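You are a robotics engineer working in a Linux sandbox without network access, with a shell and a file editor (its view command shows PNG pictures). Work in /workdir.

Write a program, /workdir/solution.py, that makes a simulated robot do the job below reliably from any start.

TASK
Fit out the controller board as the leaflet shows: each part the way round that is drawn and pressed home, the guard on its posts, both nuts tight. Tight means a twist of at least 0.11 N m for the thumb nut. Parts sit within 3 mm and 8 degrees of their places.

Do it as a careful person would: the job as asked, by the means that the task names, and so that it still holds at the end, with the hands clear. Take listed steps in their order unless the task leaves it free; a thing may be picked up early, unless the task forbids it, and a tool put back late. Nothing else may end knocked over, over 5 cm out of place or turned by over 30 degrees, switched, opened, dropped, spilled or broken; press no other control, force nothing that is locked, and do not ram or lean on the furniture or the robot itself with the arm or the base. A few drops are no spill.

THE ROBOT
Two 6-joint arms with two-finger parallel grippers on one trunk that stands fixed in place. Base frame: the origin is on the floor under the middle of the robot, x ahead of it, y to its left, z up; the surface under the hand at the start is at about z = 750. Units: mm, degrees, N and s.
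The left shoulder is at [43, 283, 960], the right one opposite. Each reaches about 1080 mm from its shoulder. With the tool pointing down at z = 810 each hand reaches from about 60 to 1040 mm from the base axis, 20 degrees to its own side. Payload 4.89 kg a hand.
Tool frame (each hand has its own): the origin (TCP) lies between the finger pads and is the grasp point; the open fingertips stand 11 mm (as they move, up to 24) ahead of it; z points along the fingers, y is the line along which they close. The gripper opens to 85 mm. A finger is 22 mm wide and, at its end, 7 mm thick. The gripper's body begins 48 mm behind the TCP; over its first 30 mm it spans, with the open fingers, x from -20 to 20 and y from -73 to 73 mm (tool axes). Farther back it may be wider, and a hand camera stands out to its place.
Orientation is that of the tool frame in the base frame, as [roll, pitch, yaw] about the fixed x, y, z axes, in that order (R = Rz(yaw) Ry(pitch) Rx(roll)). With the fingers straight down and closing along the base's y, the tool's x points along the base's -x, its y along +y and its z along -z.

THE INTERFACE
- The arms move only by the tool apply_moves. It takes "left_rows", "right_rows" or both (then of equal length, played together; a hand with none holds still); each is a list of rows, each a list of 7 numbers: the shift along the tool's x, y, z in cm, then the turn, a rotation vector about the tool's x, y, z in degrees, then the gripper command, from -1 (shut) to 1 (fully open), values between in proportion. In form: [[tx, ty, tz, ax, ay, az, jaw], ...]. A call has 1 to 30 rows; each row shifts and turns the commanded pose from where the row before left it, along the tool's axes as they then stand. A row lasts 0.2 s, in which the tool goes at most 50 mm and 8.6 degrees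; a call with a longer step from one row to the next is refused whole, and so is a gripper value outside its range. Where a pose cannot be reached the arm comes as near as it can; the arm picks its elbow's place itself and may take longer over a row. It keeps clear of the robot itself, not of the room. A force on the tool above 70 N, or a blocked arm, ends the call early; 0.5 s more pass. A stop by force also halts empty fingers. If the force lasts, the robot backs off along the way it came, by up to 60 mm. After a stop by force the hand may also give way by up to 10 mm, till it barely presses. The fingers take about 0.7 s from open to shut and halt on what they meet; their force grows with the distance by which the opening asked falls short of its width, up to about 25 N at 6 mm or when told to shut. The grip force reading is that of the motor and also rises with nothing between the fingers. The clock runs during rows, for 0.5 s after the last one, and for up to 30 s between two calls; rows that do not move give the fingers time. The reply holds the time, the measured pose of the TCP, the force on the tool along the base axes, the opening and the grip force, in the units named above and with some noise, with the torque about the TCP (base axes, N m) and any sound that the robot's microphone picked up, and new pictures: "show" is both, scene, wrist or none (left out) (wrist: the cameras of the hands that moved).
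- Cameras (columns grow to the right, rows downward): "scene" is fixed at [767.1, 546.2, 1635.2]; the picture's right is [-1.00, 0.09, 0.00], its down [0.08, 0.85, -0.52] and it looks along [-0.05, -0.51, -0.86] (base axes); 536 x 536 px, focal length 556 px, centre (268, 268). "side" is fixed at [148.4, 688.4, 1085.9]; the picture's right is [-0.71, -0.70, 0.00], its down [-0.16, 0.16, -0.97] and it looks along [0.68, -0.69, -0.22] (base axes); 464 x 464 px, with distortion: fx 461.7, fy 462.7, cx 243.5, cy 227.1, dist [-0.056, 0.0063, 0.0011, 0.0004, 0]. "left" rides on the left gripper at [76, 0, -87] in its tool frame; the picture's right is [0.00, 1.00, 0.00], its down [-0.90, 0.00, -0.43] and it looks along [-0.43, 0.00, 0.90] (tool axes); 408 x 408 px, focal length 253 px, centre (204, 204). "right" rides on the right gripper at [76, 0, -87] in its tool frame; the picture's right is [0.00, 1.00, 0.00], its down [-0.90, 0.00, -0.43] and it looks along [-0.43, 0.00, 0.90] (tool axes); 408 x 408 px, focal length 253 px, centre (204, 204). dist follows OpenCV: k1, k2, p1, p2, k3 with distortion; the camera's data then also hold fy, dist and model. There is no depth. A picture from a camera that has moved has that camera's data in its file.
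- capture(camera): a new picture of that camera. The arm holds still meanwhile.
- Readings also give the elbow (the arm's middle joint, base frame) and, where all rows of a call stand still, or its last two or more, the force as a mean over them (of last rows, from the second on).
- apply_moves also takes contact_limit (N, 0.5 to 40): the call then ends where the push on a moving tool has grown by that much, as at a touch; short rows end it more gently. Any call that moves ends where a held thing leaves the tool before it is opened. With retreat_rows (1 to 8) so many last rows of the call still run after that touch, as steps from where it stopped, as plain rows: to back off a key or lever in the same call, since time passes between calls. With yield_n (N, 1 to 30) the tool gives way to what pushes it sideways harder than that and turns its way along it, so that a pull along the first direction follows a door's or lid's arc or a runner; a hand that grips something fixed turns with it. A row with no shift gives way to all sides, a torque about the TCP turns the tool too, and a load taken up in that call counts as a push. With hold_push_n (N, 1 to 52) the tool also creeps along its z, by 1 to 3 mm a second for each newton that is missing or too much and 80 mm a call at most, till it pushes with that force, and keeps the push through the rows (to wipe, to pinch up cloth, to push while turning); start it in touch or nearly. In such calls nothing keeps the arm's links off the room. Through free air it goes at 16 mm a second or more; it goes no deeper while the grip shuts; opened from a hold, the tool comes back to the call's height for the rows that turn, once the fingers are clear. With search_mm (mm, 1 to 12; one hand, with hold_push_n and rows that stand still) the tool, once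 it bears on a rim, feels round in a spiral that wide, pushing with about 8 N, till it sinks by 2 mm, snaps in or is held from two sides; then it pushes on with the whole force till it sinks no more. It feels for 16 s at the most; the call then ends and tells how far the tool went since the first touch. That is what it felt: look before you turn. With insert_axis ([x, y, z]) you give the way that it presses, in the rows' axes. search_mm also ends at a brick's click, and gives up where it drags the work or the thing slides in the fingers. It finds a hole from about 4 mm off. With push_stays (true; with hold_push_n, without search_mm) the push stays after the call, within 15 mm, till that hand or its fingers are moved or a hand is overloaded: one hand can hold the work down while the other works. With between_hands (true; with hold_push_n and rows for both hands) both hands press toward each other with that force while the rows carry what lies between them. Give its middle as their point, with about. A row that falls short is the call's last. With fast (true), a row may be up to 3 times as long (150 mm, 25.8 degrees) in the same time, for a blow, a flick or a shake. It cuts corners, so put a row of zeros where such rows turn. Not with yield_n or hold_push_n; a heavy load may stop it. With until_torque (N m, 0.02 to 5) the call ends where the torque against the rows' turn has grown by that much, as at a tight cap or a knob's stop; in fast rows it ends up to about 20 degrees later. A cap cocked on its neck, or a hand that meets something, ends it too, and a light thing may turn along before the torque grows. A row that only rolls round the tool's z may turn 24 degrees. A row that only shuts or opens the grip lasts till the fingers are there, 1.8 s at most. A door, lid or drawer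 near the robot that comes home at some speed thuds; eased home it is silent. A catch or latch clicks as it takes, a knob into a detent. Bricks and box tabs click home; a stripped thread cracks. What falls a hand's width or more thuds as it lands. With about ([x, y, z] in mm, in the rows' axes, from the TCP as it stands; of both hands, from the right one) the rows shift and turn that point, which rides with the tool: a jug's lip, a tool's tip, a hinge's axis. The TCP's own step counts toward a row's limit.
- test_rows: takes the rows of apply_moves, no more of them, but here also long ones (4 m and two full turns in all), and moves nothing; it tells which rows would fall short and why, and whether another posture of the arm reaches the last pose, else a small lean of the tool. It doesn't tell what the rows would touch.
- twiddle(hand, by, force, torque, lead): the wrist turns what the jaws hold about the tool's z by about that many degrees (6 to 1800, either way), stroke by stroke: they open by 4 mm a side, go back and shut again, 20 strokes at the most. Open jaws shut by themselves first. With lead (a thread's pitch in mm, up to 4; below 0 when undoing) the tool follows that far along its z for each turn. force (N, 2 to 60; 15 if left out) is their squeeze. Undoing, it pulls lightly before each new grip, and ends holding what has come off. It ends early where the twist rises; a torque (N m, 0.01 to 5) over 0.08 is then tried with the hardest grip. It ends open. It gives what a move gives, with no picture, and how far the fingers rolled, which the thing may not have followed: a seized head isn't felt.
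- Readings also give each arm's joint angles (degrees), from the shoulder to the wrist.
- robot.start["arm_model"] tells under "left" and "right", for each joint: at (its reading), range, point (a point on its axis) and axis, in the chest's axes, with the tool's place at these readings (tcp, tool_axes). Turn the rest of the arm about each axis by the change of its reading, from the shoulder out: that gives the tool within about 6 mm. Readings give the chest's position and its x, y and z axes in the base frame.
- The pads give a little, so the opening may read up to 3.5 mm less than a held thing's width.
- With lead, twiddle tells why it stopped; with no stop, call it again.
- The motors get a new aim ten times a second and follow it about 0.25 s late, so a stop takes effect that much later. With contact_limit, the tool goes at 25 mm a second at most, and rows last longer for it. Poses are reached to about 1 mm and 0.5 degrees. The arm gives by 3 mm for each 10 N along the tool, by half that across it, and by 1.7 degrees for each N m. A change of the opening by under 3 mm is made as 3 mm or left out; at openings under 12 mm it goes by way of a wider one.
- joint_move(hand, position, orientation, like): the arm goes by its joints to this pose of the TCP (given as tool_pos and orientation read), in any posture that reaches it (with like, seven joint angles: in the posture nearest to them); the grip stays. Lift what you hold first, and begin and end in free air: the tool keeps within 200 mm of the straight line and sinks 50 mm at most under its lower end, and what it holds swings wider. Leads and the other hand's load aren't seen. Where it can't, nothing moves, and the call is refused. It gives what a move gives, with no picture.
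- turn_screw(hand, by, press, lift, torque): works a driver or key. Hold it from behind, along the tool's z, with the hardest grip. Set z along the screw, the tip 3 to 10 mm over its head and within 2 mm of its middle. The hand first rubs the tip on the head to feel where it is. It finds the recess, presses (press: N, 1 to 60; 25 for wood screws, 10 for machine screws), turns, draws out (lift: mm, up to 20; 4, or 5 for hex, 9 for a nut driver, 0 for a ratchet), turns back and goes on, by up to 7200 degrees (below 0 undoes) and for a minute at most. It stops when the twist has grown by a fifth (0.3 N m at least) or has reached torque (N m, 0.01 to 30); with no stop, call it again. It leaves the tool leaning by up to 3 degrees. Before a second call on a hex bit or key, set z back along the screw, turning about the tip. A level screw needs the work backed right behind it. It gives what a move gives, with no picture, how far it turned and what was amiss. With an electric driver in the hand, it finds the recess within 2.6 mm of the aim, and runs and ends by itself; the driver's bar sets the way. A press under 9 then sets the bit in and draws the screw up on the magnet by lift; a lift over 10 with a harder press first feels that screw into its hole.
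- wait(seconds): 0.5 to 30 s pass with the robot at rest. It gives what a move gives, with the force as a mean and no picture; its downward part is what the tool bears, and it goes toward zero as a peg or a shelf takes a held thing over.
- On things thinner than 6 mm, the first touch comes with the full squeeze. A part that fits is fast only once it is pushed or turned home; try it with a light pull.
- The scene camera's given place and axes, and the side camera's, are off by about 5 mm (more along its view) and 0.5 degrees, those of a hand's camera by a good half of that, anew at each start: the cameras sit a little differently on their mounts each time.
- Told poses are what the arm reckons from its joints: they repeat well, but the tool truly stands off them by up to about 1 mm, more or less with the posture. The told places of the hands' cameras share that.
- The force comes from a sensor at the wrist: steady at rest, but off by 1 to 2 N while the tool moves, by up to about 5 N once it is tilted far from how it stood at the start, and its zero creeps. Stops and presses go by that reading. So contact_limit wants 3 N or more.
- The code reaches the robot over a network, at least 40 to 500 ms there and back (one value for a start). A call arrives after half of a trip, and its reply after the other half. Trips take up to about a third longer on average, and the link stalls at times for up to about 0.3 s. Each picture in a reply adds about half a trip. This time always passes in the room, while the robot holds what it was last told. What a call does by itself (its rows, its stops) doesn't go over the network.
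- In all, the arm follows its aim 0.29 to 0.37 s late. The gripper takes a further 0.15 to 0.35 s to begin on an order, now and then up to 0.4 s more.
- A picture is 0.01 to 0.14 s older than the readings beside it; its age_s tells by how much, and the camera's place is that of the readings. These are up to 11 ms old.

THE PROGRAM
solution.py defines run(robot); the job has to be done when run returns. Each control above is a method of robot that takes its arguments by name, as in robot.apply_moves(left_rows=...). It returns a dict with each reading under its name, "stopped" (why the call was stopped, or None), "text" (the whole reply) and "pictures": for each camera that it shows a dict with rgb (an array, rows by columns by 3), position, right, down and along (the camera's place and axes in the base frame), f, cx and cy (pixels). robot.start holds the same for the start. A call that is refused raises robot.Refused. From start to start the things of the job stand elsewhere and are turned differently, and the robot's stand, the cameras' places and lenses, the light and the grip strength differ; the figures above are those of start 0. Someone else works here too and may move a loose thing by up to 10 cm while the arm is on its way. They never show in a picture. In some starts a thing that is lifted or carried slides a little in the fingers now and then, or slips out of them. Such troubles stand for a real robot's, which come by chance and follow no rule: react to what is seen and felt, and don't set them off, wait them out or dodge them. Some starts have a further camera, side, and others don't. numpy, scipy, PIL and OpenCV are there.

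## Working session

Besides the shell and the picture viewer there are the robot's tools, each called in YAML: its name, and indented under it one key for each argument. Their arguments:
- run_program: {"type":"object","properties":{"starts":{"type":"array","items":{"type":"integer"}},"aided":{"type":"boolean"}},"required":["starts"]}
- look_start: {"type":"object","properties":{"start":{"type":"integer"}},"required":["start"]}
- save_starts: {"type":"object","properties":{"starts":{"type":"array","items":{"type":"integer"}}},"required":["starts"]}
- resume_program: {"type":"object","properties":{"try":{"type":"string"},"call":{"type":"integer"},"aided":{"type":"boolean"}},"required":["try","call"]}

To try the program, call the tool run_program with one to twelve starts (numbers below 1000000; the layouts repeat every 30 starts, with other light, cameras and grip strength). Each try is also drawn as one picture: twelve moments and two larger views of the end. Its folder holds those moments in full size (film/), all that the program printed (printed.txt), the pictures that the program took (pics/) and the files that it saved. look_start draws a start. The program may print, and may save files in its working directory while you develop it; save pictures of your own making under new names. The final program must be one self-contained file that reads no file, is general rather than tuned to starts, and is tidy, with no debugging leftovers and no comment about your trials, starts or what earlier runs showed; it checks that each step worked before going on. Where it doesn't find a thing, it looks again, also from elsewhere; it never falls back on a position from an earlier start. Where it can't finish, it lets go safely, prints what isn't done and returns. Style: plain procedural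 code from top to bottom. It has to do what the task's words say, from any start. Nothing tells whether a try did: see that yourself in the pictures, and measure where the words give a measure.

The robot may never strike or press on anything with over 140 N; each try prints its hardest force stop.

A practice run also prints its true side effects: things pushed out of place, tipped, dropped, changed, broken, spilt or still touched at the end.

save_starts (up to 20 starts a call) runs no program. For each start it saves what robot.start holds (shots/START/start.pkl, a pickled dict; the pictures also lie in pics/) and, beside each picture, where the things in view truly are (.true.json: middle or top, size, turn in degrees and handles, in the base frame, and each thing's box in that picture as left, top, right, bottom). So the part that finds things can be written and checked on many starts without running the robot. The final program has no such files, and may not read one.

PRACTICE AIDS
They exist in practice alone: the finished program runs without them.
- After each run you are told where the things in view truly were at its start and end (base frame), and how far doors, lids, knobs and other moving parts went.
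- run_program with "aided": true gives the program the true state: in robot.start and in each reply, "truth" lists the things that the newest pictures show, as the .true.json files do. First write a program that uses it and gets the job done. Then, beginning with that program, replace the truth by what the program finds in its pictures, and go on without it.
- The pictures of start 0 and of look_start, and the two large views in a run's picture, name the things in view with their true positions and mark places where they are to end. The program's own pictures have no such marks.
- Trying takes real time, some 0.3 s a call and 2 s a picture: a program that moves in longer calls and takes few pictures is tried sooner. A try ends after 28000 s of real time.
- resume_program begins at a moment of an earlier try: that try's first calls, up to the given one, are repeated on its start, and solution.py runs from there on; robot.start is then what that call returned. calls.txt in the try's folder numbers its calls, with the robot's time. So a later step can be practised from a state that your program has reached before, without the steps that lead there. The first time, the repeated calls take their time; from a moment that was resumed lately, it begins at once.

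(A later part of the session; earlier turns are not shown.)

run_program:
  starts: [75,76,86,87,88,89,91,92,93,94,95,97]
  aided: true

```text
start 75: the program ran to its end; ended at 2099 s after 671 calls; force stops 0; side effects: none; picture: runs/018_start75/film.png
truly, at the start (base frame, mm): driver guard middle [765.0, -325.0, 768.0], turned 0.0 degrees; processor module middle [656.0, 63.0, 761.0], turned -178.0 degrees; display module middle [853.0, 273.0, 759.0], turned 87.0 degrees; driver module middle [671.0, 219.0, 761.0], turned -89.0 degrees; driver module middle [638.0, 123.0, 758.0], turned -143.0 degrees; driver module middle [700.0, 181.0, 761.0], turned 64.0 degrees; terminal plug middle [661.0, 281.0, 758.0], turned 59.0 degrees; terminal plug middle [661.0, 173.0, 760.0], turned -90.0 degrees; terminal plug middle [711.0, 257.0, 760.0], turned -46.0 degrees; red fuse middle [768.0, -288.0, 757.0], turned 3.0 degrees; blue fuse middle [841.0, -378.0, 755.0], turned -84.0 degrees; relay middle [659.0, -378.0, 761.0], turned 34.0 degrees; relay middle [783.0, -238.0, 762.0], turned 170.0 degrees; speed knob middle [654.0, -260.0, 762.0], turned -100.0 degrees; thumb nut middle [646.0, -2.0, 758.0], turned 36.0 degrees; thumb nut middle [672.0, -84.0, 760.0], turned -11.0 degrees
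truly, at the end (base frame, mm): driver guard middle [778.0, -23.0, 800.0], turned 90.0 degrees; processor module middle [732.0, 22.0, 777.0], turned -90.0 degrees; display module middle [732.0, -39.0, 779.0], turned -90.0 degrees; driver module middle [778.0, -23.0, 782.0], turned -90.0 degrees; driver module middle [778.0, -63.0, 782.0], turned -90.0 degrees; driver module middle [778.0, 17.0, 782.0], turned -90.0 degrees; terminal plug middle [822.0, -63.0, 780.0], turned -90.0 degrees; terminal plug middle [822.0, 17.0, 780.0], turned -90.0 degrees; terminal plug middle [822.0, -23.0, 780.0], turned -90.0 degrees; red fuse middle [732.0, -79.0, 779.0], turned -90.0 degrees; blue fuse middle [732.0, -106.0, 779.0], turned 90.0 degrees; relay middle [777.0, -137.0, 785.0], turned -90.0 degrees; relay middle [818.0, -137.0, 786.0], turned -90.0 degrees; speed knob middle [732.0, -143.0, 784.0], turned -100.0 degrees; thumb nut middle [778.0, -95.0, 808.0], turned 97.0 degrees; thumb nut middle [778.0, 49.0, 808.0], turned -14.0 degrees
Trying again: the right hand was stopped: stopped in row 5 (right hand): the held thing left the tool.
[]
failed []

start 76: the program ran to its end; ended at 1729 s after 593 calls; force stops 0; side effects: none; picture: runs/018_start76/film.png
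truly, at the start (base frame, mm): driver guard middle [765.0, -225.0, 768.0], turned 0.0 degrees; processor module middle [650.0, 260.0, 761.0], turned -71.0 degrees; display module middle [655.0, 157.0, 759.0], turned 160.0 degrees; driver module middle [672.0, -93.0, 761.0], turned 73.0 degrees; driver module middle [641.0, 310.0, 760.0], turned 130.0 degrees; driver module middle [655.0, 351.0, 761.0], turned -16.0 degrees; terminal plug middle [778.0, 199.0, 760.0], turned -114.0 degrees; terminal plug middle [837.0, 346.0, 760.0], turned 129.0 degrees; terminal plug middle [771.0, 369.0, 760.0], turned -39.0 degrees; red fuse middle [796.0, -265.0, 757.0], turned -65.0 degrees; blue fuse middle [745.0, -156.0, 757.0], turned 21.0 degrees; relay middle [794.0, -99.0, 762.0], turned 112.0 degrees; relay middle [724.0, -282.0, 760.0], turned -17.0 degrees; speed knob middle [659.0, -135.0, 762.0], turned -103.0 degrees; thumb nut middle [730.0, 359.0, 760.0], turned 13.0 degrees; thumb nut middle [652.0, 84.0, 760.0], turned -76.0 degrees
truly, at the end (base frame, mm): driver guard middle [776.0, 79.0, 800.0], turned 90.0 degrees; processor module middle [731.0, 122.0, 777.0], turned -90.0 degrees; display module middle [731.0, 62.0, 778.0], turned -90.0 degrees; driver module middle [777.0, 118.0, 782.0], turned -90.0 degrees; driver module middle [777.0, 38.0, 782.0], turned -90.0 degrees; driver module middle [777.0, 78.0, 782.0], turned -90.0 degrees; terminal plug middle [820.0, 38.0, 781.0], turned -90.0 degrees; terminal plug middle [821.0, 118.0, 780.0], turned -90.0 degrees; terminal plug middle [821.0, 78.0, 780.0], turned 90.0 degrees; red fuse middle [731.0, 22.0, 779.0], turned -90.0 degrees; blue fuse middle [730.0, -5.0, 779.0], turned -90.0 degrees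; relay middle [776.0, -36.0, 786.0], turned -90.0 degrees; relay middle [817.0, -36.0, 786.0], turned -91.0 degrees; speed knob middle [731.0, -42.0, 784.0], turned -93.0 degrees; thumb nut middle [777.0, 150.0, 808.0], turned 8.0 degrees; thumb nut middle [777.0, 6.0, 808.0], turned -96.0 degrees
[]
failed []

start 86: the program ran to its end; ended at 3223 s after 927 calls; force stops 0; side effects: none; picture: runs/018_start86/film.png
truly, at the start (base frame, mm): driver guard middle [865.0, -225.0, 768.0], turned 0.0 degrees; processor module middle [784.0, 372.0, 761.0], turned -42.0 degrees; display module middle [811.0, 249.0, 766.0], turned -45.0 degrees; driver module middle [940.0, 312.0, 761.0], turned -36.0 degrees; driver module middle [756.0, 247.0, 761.0], turned 78.0 degrees; driver module middle [764.0, 202.0, 761.0], turned -129.0 degrees; terminal plug middle [881.0, 292.0, 760.0], turned -171.0 degrees; terminal plug middle [744.0, 153.0, 759.0], turned 42.0 degrees; terminal plug middle [843.0, 362.0, 760.0], turned -19.0 degrees; red fuse middle [881.0, -174.0, 757.0], turned 21.0 degrees; blue fuse middle [761.0, -179.0, 757.0], turned 7.0 degrees; relay middle [828.0, -144.0, 762.0], turned 20.0 degrees; relay middle [753.0, -68.0, 762.0], turned -135.0 degrees; speed knob middle [923.0, -167.0, 762.0], turned 112.0 degrees; thumb nut middle [763.0, -10.0, 760.0], turned -83.0 degrees; thumb nut middle [814.0, 304.0, 760.0], turned -98.0 degrees
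truly, at the end (base frame, mm): driver guard middle [877.0, 78.0, 800.0], turned 90.0 degrees; processor module middle [831.0, 122.0, 777.0], turned -90.0 degrees; display module middle [831.0, 62.0, 777.0], turned -90.0 degrees; driver module middle [877.0, 118.0, 782.0], turned -90.0 degrees; driver module middle [877.0, 78.0, 782.0], turned -90.0 degrees; driver module middle [877.0, 38.0, 782.0], turned -90.0 degrees; terminal plug middle [921.0, 78.0, 780.0], turned -89.0 degrees; terminal plug middle [921.0, 38.0, 780.0], turned -90.0 degrees; terminal plug middle [921.0, 118.0, 780.0], turned 90.0 degrees; red fuse middle [830.0, 22.0, 779.0], turned 90.0 degrees; blue fuse middle [831.0, -5.0, 779.0], turned 90.0 degrees; relay middle [917.0, -36.0, 786.0], turned -90.0 degrees; relay middle [876.0, -36.0, 786.0], turned -90.0 degrees; speed knob middle [831.0, -42.0, 784.0], turned -180.0 degrees; thumb nut middle [877.0, 6.0, 808.0], turned 67.0 degrees; thumb nut middle [877.0, 150.0, 808.0], turned -100.0 degrees
Trying again: the blue fuse cannot be seen in the hand.
Trying again: the blue fuse cannot be seen in the hand.
Trying again: the blue fuse cannot be seen in the hand.
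Trying again: the blue fuse cannot be seen in the hand.
Trying again: the blue fuse cannot be seen in the hand.
Trying again: the blue fuse cannot be seen in the hand.
Trying again: the blue fuse cannot be seen in the hand.
Trying again: the blue fuse cannot be seen in the hand.
Trying again: the blue fuse cannot be seen in the hand.
Trying again: the blue fuse cannot be seen in the hand.
CAPPED

start 87: the program ran to its end; ended at 1972 s after 589 calls; force stops 0; side effects: none; picture: runs/018_start87/film.png
truly, at the start (base frame, mm): driver guard middle [765.0, -225.0, 768.0], turned 0.0 degrees; processor module middle [699.0, 360.0, 763.0], turned -107.0 degrees; display module middle [689.0, 300.0, 765.0], turned -22.0 degrees; driver module middle [635.0, 4.0, 757.0], turned -59.0 degrees; driver module middle [775.0, 354.0, 761.0], turned -175.0 degrees; driver module middle [807.0, 191.0, 761.0], turned -57.0 degrees; terminal plug middle [656.0, 175.0, 760.0], turned -24.0 degrees; terminal plug middle [843.0, 336.0, 760.0], turned 30.0 degrees; terminal plug middle [637.0, 309.0, 756.0], turned -160.0 degrees; red fuse middle [819.0, -266.0, 757.0], turned -83.0 degrees; blue fuse middle [733.0, 203.0, 757.0], turned 6.0 degrees; relay middle [655.0, -119.0, 762.0], turned 125.0 degrees; relay middle [659.0, -179.0, 762.0], turned -121.0 degrees; speed knob middle [644.0, -224.0, 761.0], turned 140.0 degrees; thumb nut middle [659.0, 89.0, 760.0], turned -81.0 degrees; thumb nut middle [671.0, -64.0, 760.0], turned -70.0 degrees
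truly, at the end (base frame, mm): driver guard middle [777.0, 79.0, 800.0], turned 90.0 degrees; processor module middle [731.0, 123.0, 777.0], turned -90.0 degrees; display module middle [732.0, 63.0, 777.0], turned -90.0 degrees; driver module middle [777.0, 39.0, 782.0], turned -90.0 degrees; driver module middle [778.0, 119.0, 782.0], turned -90.0 degrees; driver module middle [778.0, 79.0, 782.0], turned -90.0 degrees; terminal plug middle [822.0, 79.0, 780.0], turned -90.0 degrees; terminal plug middle [822.0, 119.0, 780.0], turned -90.0 degrees; terminal plug middle [821.0, 39.0, 781.0], turned 90.0 degrees; red fuse middle [732.0, 23.0, 779.0], turned 90.0 degrees; blue fuse middle [732.0, -4.0, 779.0], turned 90.0 degrees; relay middle [818.0, -35.0, 786.0], turned -90.0 degrees; relay middle [776.0, -35.0, 785.0], turned -90.0 degrees; speed knob middle [731.0, -41.0, 784.0], turned 179.0 degrees; thumb nut middle [777.0, 7.0, 808.0], turned -114.0 degrees; thumb nut middle [777.0, 151.0, 808.0], turned -56.0 degrees
[]
failed []

start 88: the program ran to its end; ended at 2026 s after 643 calls; force stops 0; side effects: none; picture: runs/018_start88/film.png
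truly, at the start (base frame, mm): driver guard middle [715.0, -225.0, 768.0], turned 0.0 degrees; processor module middle [623.0, 195.0, 761.0], turned -84.0 degrees; display module middle [666.0, 330.0, 761.0], turned -180.0 degrees; driver module middle [795.0, 258.0, 761.0], turned -144.0 degrees; driver module middle [771.0, 195.0, 761.0], turned -110.0 degrees; driver module middle [628.0, 275.0, 761.0], turned -113.0 degrees; terminal plug middle [747.0, 256.0, 760.0], turned 119.0 degrees; terminal plug middle [743.0, 303.0, 760.0], turned 26.0 degrees; terminal plug middle [788.0, 370.0, 760.0], turned -64.0 degrees; red fuse middle [605.0, -234.0, 757.0], turned 135.0 degrees; blue fuse middle [726.0, -91.0, 757.0], turned 8.0 degrees; relay middle [604.0, -279.0, 760.0], turned -117.0 degrees; relay middle [590.0, 9.0, 760.0], turned -93.0 degrees; speed knob middle [671.0, -102.0, 762.0], turned 18.0 degrees; thumb nut middle [608.0, 92.0, 760.0], turned 83.0 degrees; thumb nut middle [682.0, 267.0, 760.0], turned 12.0 degrees
truly, at the end (base frame, mm): driver guard middle [728.0, 78.0, 800.0], turned 90.0 degrees; processor module middle [682.0, 122.0, 777.0], turned -90.0 degrees; display module middle [682.0, 61.0, 778.0], turned -90.0 degrees; driver module middle [728.0, 117.0, 782.0], turned -90.0 degrees; driver module middle [728.0, 77.0, 782.0], turned -90.0 degrees; driver module middle [728.0, 37.0, 782.0], turned -90.0 degrees; terminal plug middle [772.0, 77.0, 781.0], turned 90.0 degrees; terminal plug middle [772.0, 118.0, 780.0], turned -90.0 degrees; terminal plug middle [772.0, 38.0, 781.0], turned -90.0 degrees; red fuse middle [682.0, 21.0, 779.0], turned 90.0 degrees; blue fuse middle [682.0, -6.0, 779.0], turned 90.0 degrees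; relay middle [727.0, -37.0, 786.0], turned -90.0 degrees; relay middle [768.0, -36.0, 785.0], turned -90.0 degrees; speed knob middle [682.0, -43.0, 784.0], turned 3.0 degrees; thumb nut middle [728.0, 5.0, 808.0], turned 65.0 degrees; thumb nut middle [728.0, 149.0, 808.0], turned -21.0 degrees
Trying again: the blue fuse is not where it was.
[]
failed []

start 89: the program ran to its end; ended at 2166 s after 721 calls; force stops 0; side effects: none; picture: runs/018_start89/film.png
truly, at the start (base frame, mm): driver guard middle [765.0, -275.0, 768.0], turned 0.0 degrees; processor module middle [665.0, 127.0, 761.0], turned -63.0 degrees; display module middle [799.0, 257.0, 762.0], turned -71.0 degrees; driver module middle [721.0, 364.0, 757.0], turned 131.0 degrees; driver module middle [723.0, 231.0, 761.0], turned -90.0 degrees; driver module middle [847.0, 259.0, 761.0], turned -152.0 degrees; terminal plug middle [662.0, -63.0, 760.0], turned 96.0 degrees; terminal plug middle [640.0, 296.0, 758.0], turned -155.0 degrees; terminal plug middle [820.0, 314.0, 760.0], turned 43.0 degrees; red fuse middle [817.0, -231.0, 757.0], turned 13.0 degrees; blue fuse middle [705.0, -158.0, 757.0], turned 4.0 degrees; relay middle [757.0, -231.0, 762.0], turned -53.0 degrees; relay middle [712.0, -321.0, 762.0], turned -139.0 degrees; speed knob middle [742.0, 142.0, 762.0], turned -93.0 degrees; thumb nut middle [658.0, 207.0, 760.0], turned -104.0 degrees; thumb nut middle [670.0, 17.0, 760.0], turned 71.0 degrees
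truly, at the end (base frame, mm): driver guard middle [778.0, 28.0, 800.0], turned 90.0 degrees; processor module middle [732.0, 73.0, 778.0], turned -90.0 degrees; display module middle [732.0, 13.0, 777.0], turned -90.0 degrees; driver module middle [778.0, 69.0, 782.0], turned -90.0 degrees; driver module middle [778.0, 29.0, 782.0], turned -90.0 degrees; driver module middle [778.0, -11.0, 782.0], turned -90.0 degrees; terminal plug middle [822.0, -11.0, 780.0], turned 90.0 degrees; terminal plug middle [822.0, 29.0, 780.0], turned 90.0 degrees; terminal plug middle [822.0, 69.0, 780.0], turned -90.0 degrees; red fuse middle [732.0, -27.0, 779.0], turned 90.0 degrees; blue fuse middle [732.0, -54.0, 779.0], turned 90.0 degrees; relay middle [818.0, -85.0, 785.0], turned -90.0 degrees; relay middle [777.0, -85.0, 786.0], turned -90.0 degrees; speed knob middle [732.0, -91.0, 784.0], turned -138.0 degrees; thumb nut middle [778.0, -43.0, 808.0], turned -136.0 degrees; thumb nut middle [778.0, 101.0, 808.0], turned 61.0 degrees
Trying again: the right hand was stopped: stopped in row 18 (right hand): the held thing left the tool.
Trying again: the right hand was stopped: stopped in row 23 (right hand): the held thing left the tool.
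[]
failed []

start 91: the program ran to its end; ended at 1768 s after 596 calls; force stops 0; side effects: none; picture: runs/018_start91/film.png
truly, at the start (base frame, mm): driver guard middle [815.0, -225.0, 768.0], turned 0.0 degrees; processor module middle [697.0, 214.0, 761.0], turned 27.0 degrees; display module middle [712.0, 290.0, 761.0], turned 77.0 degrees; driver module middle [702.0, 359.0, 761.0], turned 55.0 degrees; driver module middle [824.0, 382.0, 757.0], turned -174.0 degrees; driver module middle [869.0, 383.0, 757.0], turned 170.0 degrees; terminal plug middle [894.0, 300.0, 760.0], turned 32.0 degrees; terminal plug middle [765.0, 312.0, 760.0], turned 87.0 degrees; terminal plug middle [881.0, 243.0, 760.0], turned -179.0 degrees; red fuse middle [723.0, -44.0, 757.0], turned 13.0 degrees; blue fuse middle [760.0, -266.0, 757.0], turned -96.0 degrees; relay middle [816.0, -270.0, 762.0], turned -46.0 degrees; relay middle [788.0, -157.0, 762.0], turned 159.0 degrees; speed knob middle [697.0, -197.0, 761.0], turned -42.0 degrees; thumb nut middle [701.0, 69.0, 760.0], turned -175.0 degrees; thumb nut middle [708.0, 10.0, 760.0], turned 39.0 degrees
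truly, at the end (base frame, mm): driver guard middle [828.0, 79.0, 800.0], turned 90.0 degrees; processor module middle [781.0, 122.0, 777.0], turned -90.0 degrees; display module middle [782.0, 62.0, 777.0], turned -90.0 degrees; driver module middle [828.0, 79.0, 782.0], turned -90.0 degrees; driver module middle [828.0, 39.0, 782.0], turned -90.0 degrees; driver module middle [827.0, 119.0, 782.0], turned -90.0 degrees; terminal plug middle [871.0, 119.0, 781.0], turned -90.0 degrees; terminal plug middle [872.0, 79.0, 781.0], turned -90.0 degrees; terminal plug middle [872.0, 39.0, 780.0], turned -89.0 degrees; red fuse middle [782.0, 22.0, 779.0], turned -90.0 degrees; blue fuse middle [782.0, -5.0, 779.0], turned -90.0 degrees; relay middle [868.0, -35.0, 786.0], turned -90.0 degrees; relay middle [827.0, -35.0, 785.0], turned -89.0 degrees; speed knob middle [782.0, -42.0, 784.0], turned 0.0 degrees; thumb nut middle [828.0, 7.0, 808.0], turned 155.0 degrees; thumb nut middle [827.0, 151.0, 808.0], turned 38.0 degrees
[]
failed []

start 92: the program ran to its end; ended at 1845 s after 593 calls; force stops 0; side effects: none; picture: runs/018_start92/film.png
truly, at the start (base frame, mm): driver guard middle [765.0, -225.0, 768.0], turned 0.0 degrees; processor module middle [778.0, 381.0, 760.0], turned 115.0 degrees; display module middle [647.0, 291.0, 759.0], turned -142.0 degrees; driver module middle [850.0, 283.0, 760.0], turned 3.0 degrees; driver module middle [666.0, 194.0, 761.0], turned -170.0 degrees; driver module middle [646.0, 375.0, 759.0], turned 156.0 degrees; terminal plug middle [648.0, 246.0, 760.0], turned -67.0 degrees; terminal plug middle [862.0, 369.0, 758.0], turned -113.0 degrees; terminal plug middle [699.0, 357.0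, 760.0], turned 80.0 degrees; red fuse middle [834.0, -191.0, 757.0], turned 21.0 degrees; blue fuse middle [770.0, -184.0, 757.0], turned -8.0 degrees; relay middle [836.0, -266.0, 762.0], turned -47.0 degrees; relay middle [653.0, -257.0, 762.0], turned -152.0 degrees; speed knob middle [672.0, -35.0, 762.0], turned -90.0 degrees; thumb nut middle [705.0, 203.0, 760.0], turned 115.0 degrees; thumb nut middle [642.0, 118.0, 756.0], turned 154.0 degrees
truly, at the end (base frame, mm): driver guard middle [777.0, 80.0, 800.0], turned 90.0 degrees; processor module middle [731.0, 123.0, 777.0], turned -90.0 degrees; display module middle [731.0, 63.0, 778.0], turned -90.0 degrees; driver module middle [777.0, 79.0, 782.0], turned -90.0 degrees; driver module middle [777.0, 39.0, 782.0], turned -90.0 degrees; driver module middle [777.0, 119.0, 782.0], turned -90.0 degrees; terminal plug middle [821.0, 39.0, 780.0], turned -90.0 degrees; terminal plug middle [821.0, 79.0, 780.0], turned -90.0 degrees; terminal plug middle [821.0, 119.0, 780.0], turned -91.0 degrees; red fuse middle [731.0, 23.0, 779.0], turned 90.0 degrees; blue fuse middle [730.0, -4.0, 779.0], turned -90.0 degrees; relay middle [776.0, -35.0, 786.0], turned -90.0 degrees; relay middle [817.0, -35.0, 786.0], turned -91.0 degrees; speed knob middle [731.0, -41.0, 784.0], turned -105.0 degrees; thumb nut middle [777.0, 151.0, 808.0], turned 145.0 degrees; thumb nut middle [777.0, 7.0, 808.0], turned 128.0 degrees
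[]
failed []

start 93: the program ran to its end; ended at 2580 s after 739 calls; force stops 0; side effects: none; picture: runs/018_start93/film.png
truly, at the start (base frame, mm): driver guard middle [665.0, -325.0, 768.0], turned 0.0 degrees; processor module middle [682.0, 307.0, 757.0], turned 5.0 degrees; display module middle [542.0, 125.0, 758.0], turned 93.0 degrees; driver module middle [588.0, 99.0, 761.0], turned 122.0 degrees; driver module middle [605.0, 177.0, 761.0], turned 157.0 degrees; driver module middle [580.0, 261.0, 761.0], turned -44.0 degrees; terminal plug middle [672.0, 214.0, 760.0], turned 37.0 degrees; terminal plug middle [630.0, 211.0, 760.0], turned 27.0 degrees; terminal plug middle [533.0, 208.0, 756.0], turned 65.0 degrees; red fuse middle [560.0, -357.0, 757.0], turned 74.0 degrees; blue fuse middle [671.0, -283.0, 757.0], turned 1.0 degrees; relay middle [563.0, -125.0, 762.0], turned 111.0 degrees; relay middle [548.0, -37.0, 762.0], turned 116.0 degrees; speed knob middle [679.0, 119.0, 762.0], turned 90.0 degrees; thumb nut middle [745.0, 185.0, 760.0], turned 69.0 degrees; thumb nut middle [544.0, 23.0, 758.0], turned 104.0 degrees
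truly, at the end (base frame, mm): driver guard middle [677.0, -21.0, 800.0], turned 90.0 degrees; processor module middle [631.0, 23.0, 778.0], turned -90.0 degrees; display module middle [631.0, -38.0, 778.0], turned -90.0 degrees; driver module middle [677.0, -21.0, 782.0], turned -90.0 degrees; driver module middle [677.0, -61.0, 782.0], turned -90.0 degrees; driver module middle [677.0, 19.0, 782.0], turned -90.0 degrees; terminal plug middle [721.0, -21.0, 781.0], turned -90.0 degrees; terminal plug middle [721.0, 19.0, 780.0], turned -91.0 degrees; terminal plug middle [721.0, -61.0, 780.0], turned -90.0 degrees; red fuse middle [631.0, -77.0, 779.0], turned -90.0 degrees; blue fuse middle [632.0, -104.0, 779.0], turned -90.0 degrees; relay middle [717.0, -135.0, 785.0], turned -90.0 degrees; relay middle [676.0, -136.0, 786.0], turned -90.0 degrees; speed knob middle [631.0, -141.0, 784.0], turned 70.0 degrees; thumb nut middle [677.0, 51.0, 808.0], turned 21.0 degrees; thumb nut middle [677.0, -93.0, 808.0], turned 62.0 degrees
Trying again: the driver is not where it was.
Trying again: the left hand was stopped: stopped in row 7 (left hand): the held thing left the tool.
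Trying again: the driver is not where it was.
Trying again: the fingers did not get hold of the processor.
Trying again: the right hand was stopped: stopped in row 12 (right hand): the held thing left the tool.
[]
failed []

start 94: the program ran to its end; ended at 2165 s after 624 calls; force stops 0; side effects: none; picture: runs/018_start94/film.png
truly, at the start (base frame, mm): driver guard middle [815.0, -275.0, 768.0], turned 0.0 degrees; processor module middle [703.0, 165.0, 761.0], turned 161.0 degrees; display module middle [860.0, 262.0, 762.0], turned 162.0 degrees; driver module middle [686.0, 68.0, 757.0], turned -65.0 degrees; driver module middle [708.0, 331.0, 758.0], turned 148.0 degrees; driver module middle [696.0, 108.0, 761.0], turned -171.0 degrees; terminal plug middle [794.0, 311.0, 760.0], turned -4.0 degrees; terminal plug middle [883.0, 211.0, 760.0], turned -119.0 degrees; terminal plug middle [838.0, 176.0, 760.0], turned -93.0 degrees; red fuse middle [780.0, -319.0, 757.0], turned -89.0 degrees; blue fuse middle [705.0, -113.0, 757.0], turned 155.0 degrees; relay middle [738.0, -328.0, 761.0], turned 53.0 degrees; relay middle [828.0, -316.0, 762.0], turned -58.0 degrees; speed knob middle [896.0, -328.0, 760.0], turned 127.0 degrees; thumb nut middle [753.0, 310.0, 760.0], turned -75.0 degrees; thumb nut middle [788.0, -216.0, 760.0], turned -173.0 degrees
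truly, at the end (base frame, mm): driver guard middle [827.0, 30.0, 800.0], turned 90.0 degrees; processor module middle [782.0, 73.0, 778.0], turned -90.0 degrees; display module middle [782.0, 13.0, 778.0], turned -90.0 degrees; driver module middle [828.0, -11.0, 782.0], turned -90.0 degrees; driver module middle [828.0, 69.0, 782.0], turned -90.0 degrees; driver module middle [828.0, 29.0, 782.0], turned -90.0 degrees; terminal plug middle [872.0, 69.0, 781.0], turned -90.0 degrees; terminal plug middle [872.0, -11.0, 780.0], turned 90.0 degrees; terminal plug middle [872.0, 29.0, 780.0], turned 90.0 degrees; red fuse middle [781.0, -27.0, 779.0], turned 90.0 degrees; blue fuse middle [781.0, -54.0, 779.0], turned 90.0 degrees; relay middle [827.0, -85.0, 786.0], turned -90.0 degrees; relay middle [868.0, -85.0, 786.0], turned -90.0 degrees; speed knob middle [781.0, -91.0, 784.0], turned -160.0 degrees; thumb nut middle [828.0, 101.0, 808.0], turned -135.0 degrees; thumb nut middle [827.0, -43.0, 808.0], turned -168.0 degrees
[]
failed []

start 95: the program ran to its end; ended at 1900 s after 586 calls; force stops 0; side effects: none; picture: runs/018_start95/film.png
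truly, at the start (base frame, mm): driver guard middle [665.0, -225.0, 768.0], turned 0.0 degrees; processor module middle [592.0, 240.0, 766.0], turned 0.0 degrees; display module middle [754.0, 318.0, 759.0], turned 152.0 degrees; driver module middle [680.0, 307.0, 761.0], turned -179.0 degrees; driver module middle [650.0, 371.0, 761.0], turned 135.0 degrees; driver module middle [697.0, 378.0, 760.0], turned 148.0 degrees; terminal plug middle [684.0, 259.0, 760.0], turned 96.0 degrees; terminal plug middle [709.0, 194.0, 760.0], turned -124.0 degrees; terminal plug middle [642.0, 306.0, 760.0], turned -68.0 degrees; red fuse middle [575.0, 114.0, 757.0], turned -11.0 degrees; blue fuse middle [666.0, -184.0, 757.0], turned -5.0 degrees; relay middle [547.0, -159.0, 761.0], turned -60.0 degrees; relay middle [602.0, -270.0, 762.0], turned 127.0 degrees; speed knob middle [552.0, 165.0, 762.0], turned -176.0 degrees; thumb nut middle [546.0, 329.0, 759.0], turned 23.0 degrees; thumb nut middle [555.0, -21.0, 760.0], turned -56.0 degrees
truly, at the end (base frame, mm): driver guard middle [678.0, 79.0, 800.0], turned 90.0 degrees; processor module middle [632.0, 122.0, 777.0], turned -90.0 degrees; display module middle [632.0, 62.0, 778.0], turned -90.0 degrees; driver module middle [678.0, 78.0, 782.0], turned -90.0 degrees; driver module middle [678.0, 38.0, 782.0], turned -90.0 degrees; driver module middle [678.0, 118.0, 782.0], turned -90.0 degrees; terminal plug middle [722.0, 118.0, 780.0], turned 90.0 degrees; terminal plug middle [722.0, 38.0, 780.0], turned 90.0 degrees; terminal plug middle [722.0, 78.0, 780.0], turned 90.0 degrees; red fuse middle [632.0, 22.0, 779.0], turned -90.0 degrees; blue fuse middle [632.0, -5.0, 779.0], turned -90.0 degrees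; relay middle [677.0, -36.0, 786.0], turned -90.0 degrees; relay middle [718.0, -36.0, 786.0], turned -90.0 degrees; speed knob middle [632.0, -42.0, 784.0], turned 177.0 degrees; thumb nut middle [678.0, 6.0, 808.0], turned -38.0 degrees; thumb nut middle [678.0, 150.0, 808.0], turned -77.0 degrees
[]
failed []

start 97: the program ran to its end; ended at 1874 s after 589 calls; force stops 0; side effects: none; picture: runs/018_start97/film.png
truly, at the start (base frame, mm): driver guard middle [865.0, -325.0, 768.0], turned 0.0 degrees; processor module middle [792.0, 140.0, 766.0], turned 0.0 degrees; display module middle [819.0, 230.0, 762.0], turned 119.0 degrees; driver module middle [854.0, 125.0, 771.0], turned -90.0 degrees; driver module middle [961.0, 270.0, 757.0], turned -43.0 degrees; driver module middle [778.0, 258.0, 761.0], turned 85.0 degrees; terminal plug middle [948.0, 162.0, 760.0], turned -4.0 degrees; terminal plug middle [757.0, 184.0, 760.0], turned -92.0 degrees; terminal plug middle [936.0, 92.0, 760.0], turned -163.0 degrees; red fuse middle [879.0, -231.0, 757.0], turned -3.0 degrees; blue fuse middle [828.0, -212.0, 757.0], turned -4.0 degrees; relay middle [898.0, -279.0, 762.0], turned -112.0 degrees; relay middle [769.0, 97.0, 762.0], turned 8.0 degrees; speed knob middle [781.0, -201.0, 762.0], turned -25.0 degrees; thumb nut middle [937.0, 256.0, 760.0], turned -158.0 degrees; thumb nut middle [741.0, -158.0, 756.0], turned -91.0 degrees
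truly, at the end (base frame, mm): driver guard middle [877.0, -21.0, 800.0], turned 90.0 degrees; processor module middle [831.0, 23.0, 777.0], turned -90.0 degrees; display module middle [831.0, -37.0, 777.0], turned -90.0 degrees; driver module middle [877.0, -21.0, 782.0], turned -90.0 degrees; driver module middle [877.0, -61.0, 782.0], turned -90.0 degrees; driver module middle [877.0, 19.0, 782.0], turned -90.0 degrees; terminal plug middle [921.0, -61.0, 780.0], turned -90.0 degrees; terminal plug middle [921.0, -21.0, 780.0], turned -90.0 degrees; terminal plug middle [921.0, 19.0, 781.0], turned -90.0 degrees; red fuse middle [831.0, -77.0, 779.0], turned 90.0 degrees; blue fuse middle [831.0, -104.0, 779.0], turned -90.0 degrees; relay middle [917.0, -135.0, 786.0], turned -89.0 degrees; relay middle [876.0, -135.0, 785.0], turned -90.0 degrees; speed knob middle [831.0, -141.0, 784.0], turned 55.0 degrees; thumb nut middle [877.0, 51.0, 808.0], turned 153.0 degrees; thumb nut middle [877.0, -93.0, 808.0], turned -87.0 degrees
[]
failed []
```

```bash
cd /workdir; ls; ls dev; wc -l dev/p*.py dev/geo.py; ls -d */ | head -30
```

```text
dev
log.txt
pics
runs
shots
solution.py
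start0
avg.py
ba.py
base.py
boot.py
build.sh
bv.py
bv2.py
cal.py
cmp.py
cmp2.py
collect.py
crops.py
det.py
det2.py
drop.py
em.py
em3.py
final.py
fitkit.py
fitparts.py
fv.py
geo.py
hooks.py
ins2.py
kit0.py
km.py
learn.py
learn2.py
learn3.py
learn4.py
lib.py
mont.py
mounts007.pkl
mounts007_old.pkl
ortho.py
p2_models.py
p3_vision.py
p4_motion.py
p5_find.py
p6_plan.py
p7_job.py
p8_run.py
pix.pkl
pix2.pkl
pix3_0.pkl
pix3_1.pkl
pl.py
pl2.py
poses007.pkl
r_data.py
r_full.py
r_mot.py
r_survey.py
r_test.py
sim.py
sv.py
swatch.py
swatch_new.py
swatch_old.py
t1.py
t2.py
t3.py
undef.py
vis0.py
wb.py
    83 dev/p2_models.py
   557 dev/p3_vision.py
   203 dev/p4_motion.py
   163 dev/p5_find.py
   289 dev/p6_plan.py
   438 dev/p7_job.py
    26 dev/p8_run.py
    21 dev/pl.py
    18 dev/pl2.py
   185 dev/geo.py
  1983 total
dev/
pics/
runs/
shots/
start0/
```

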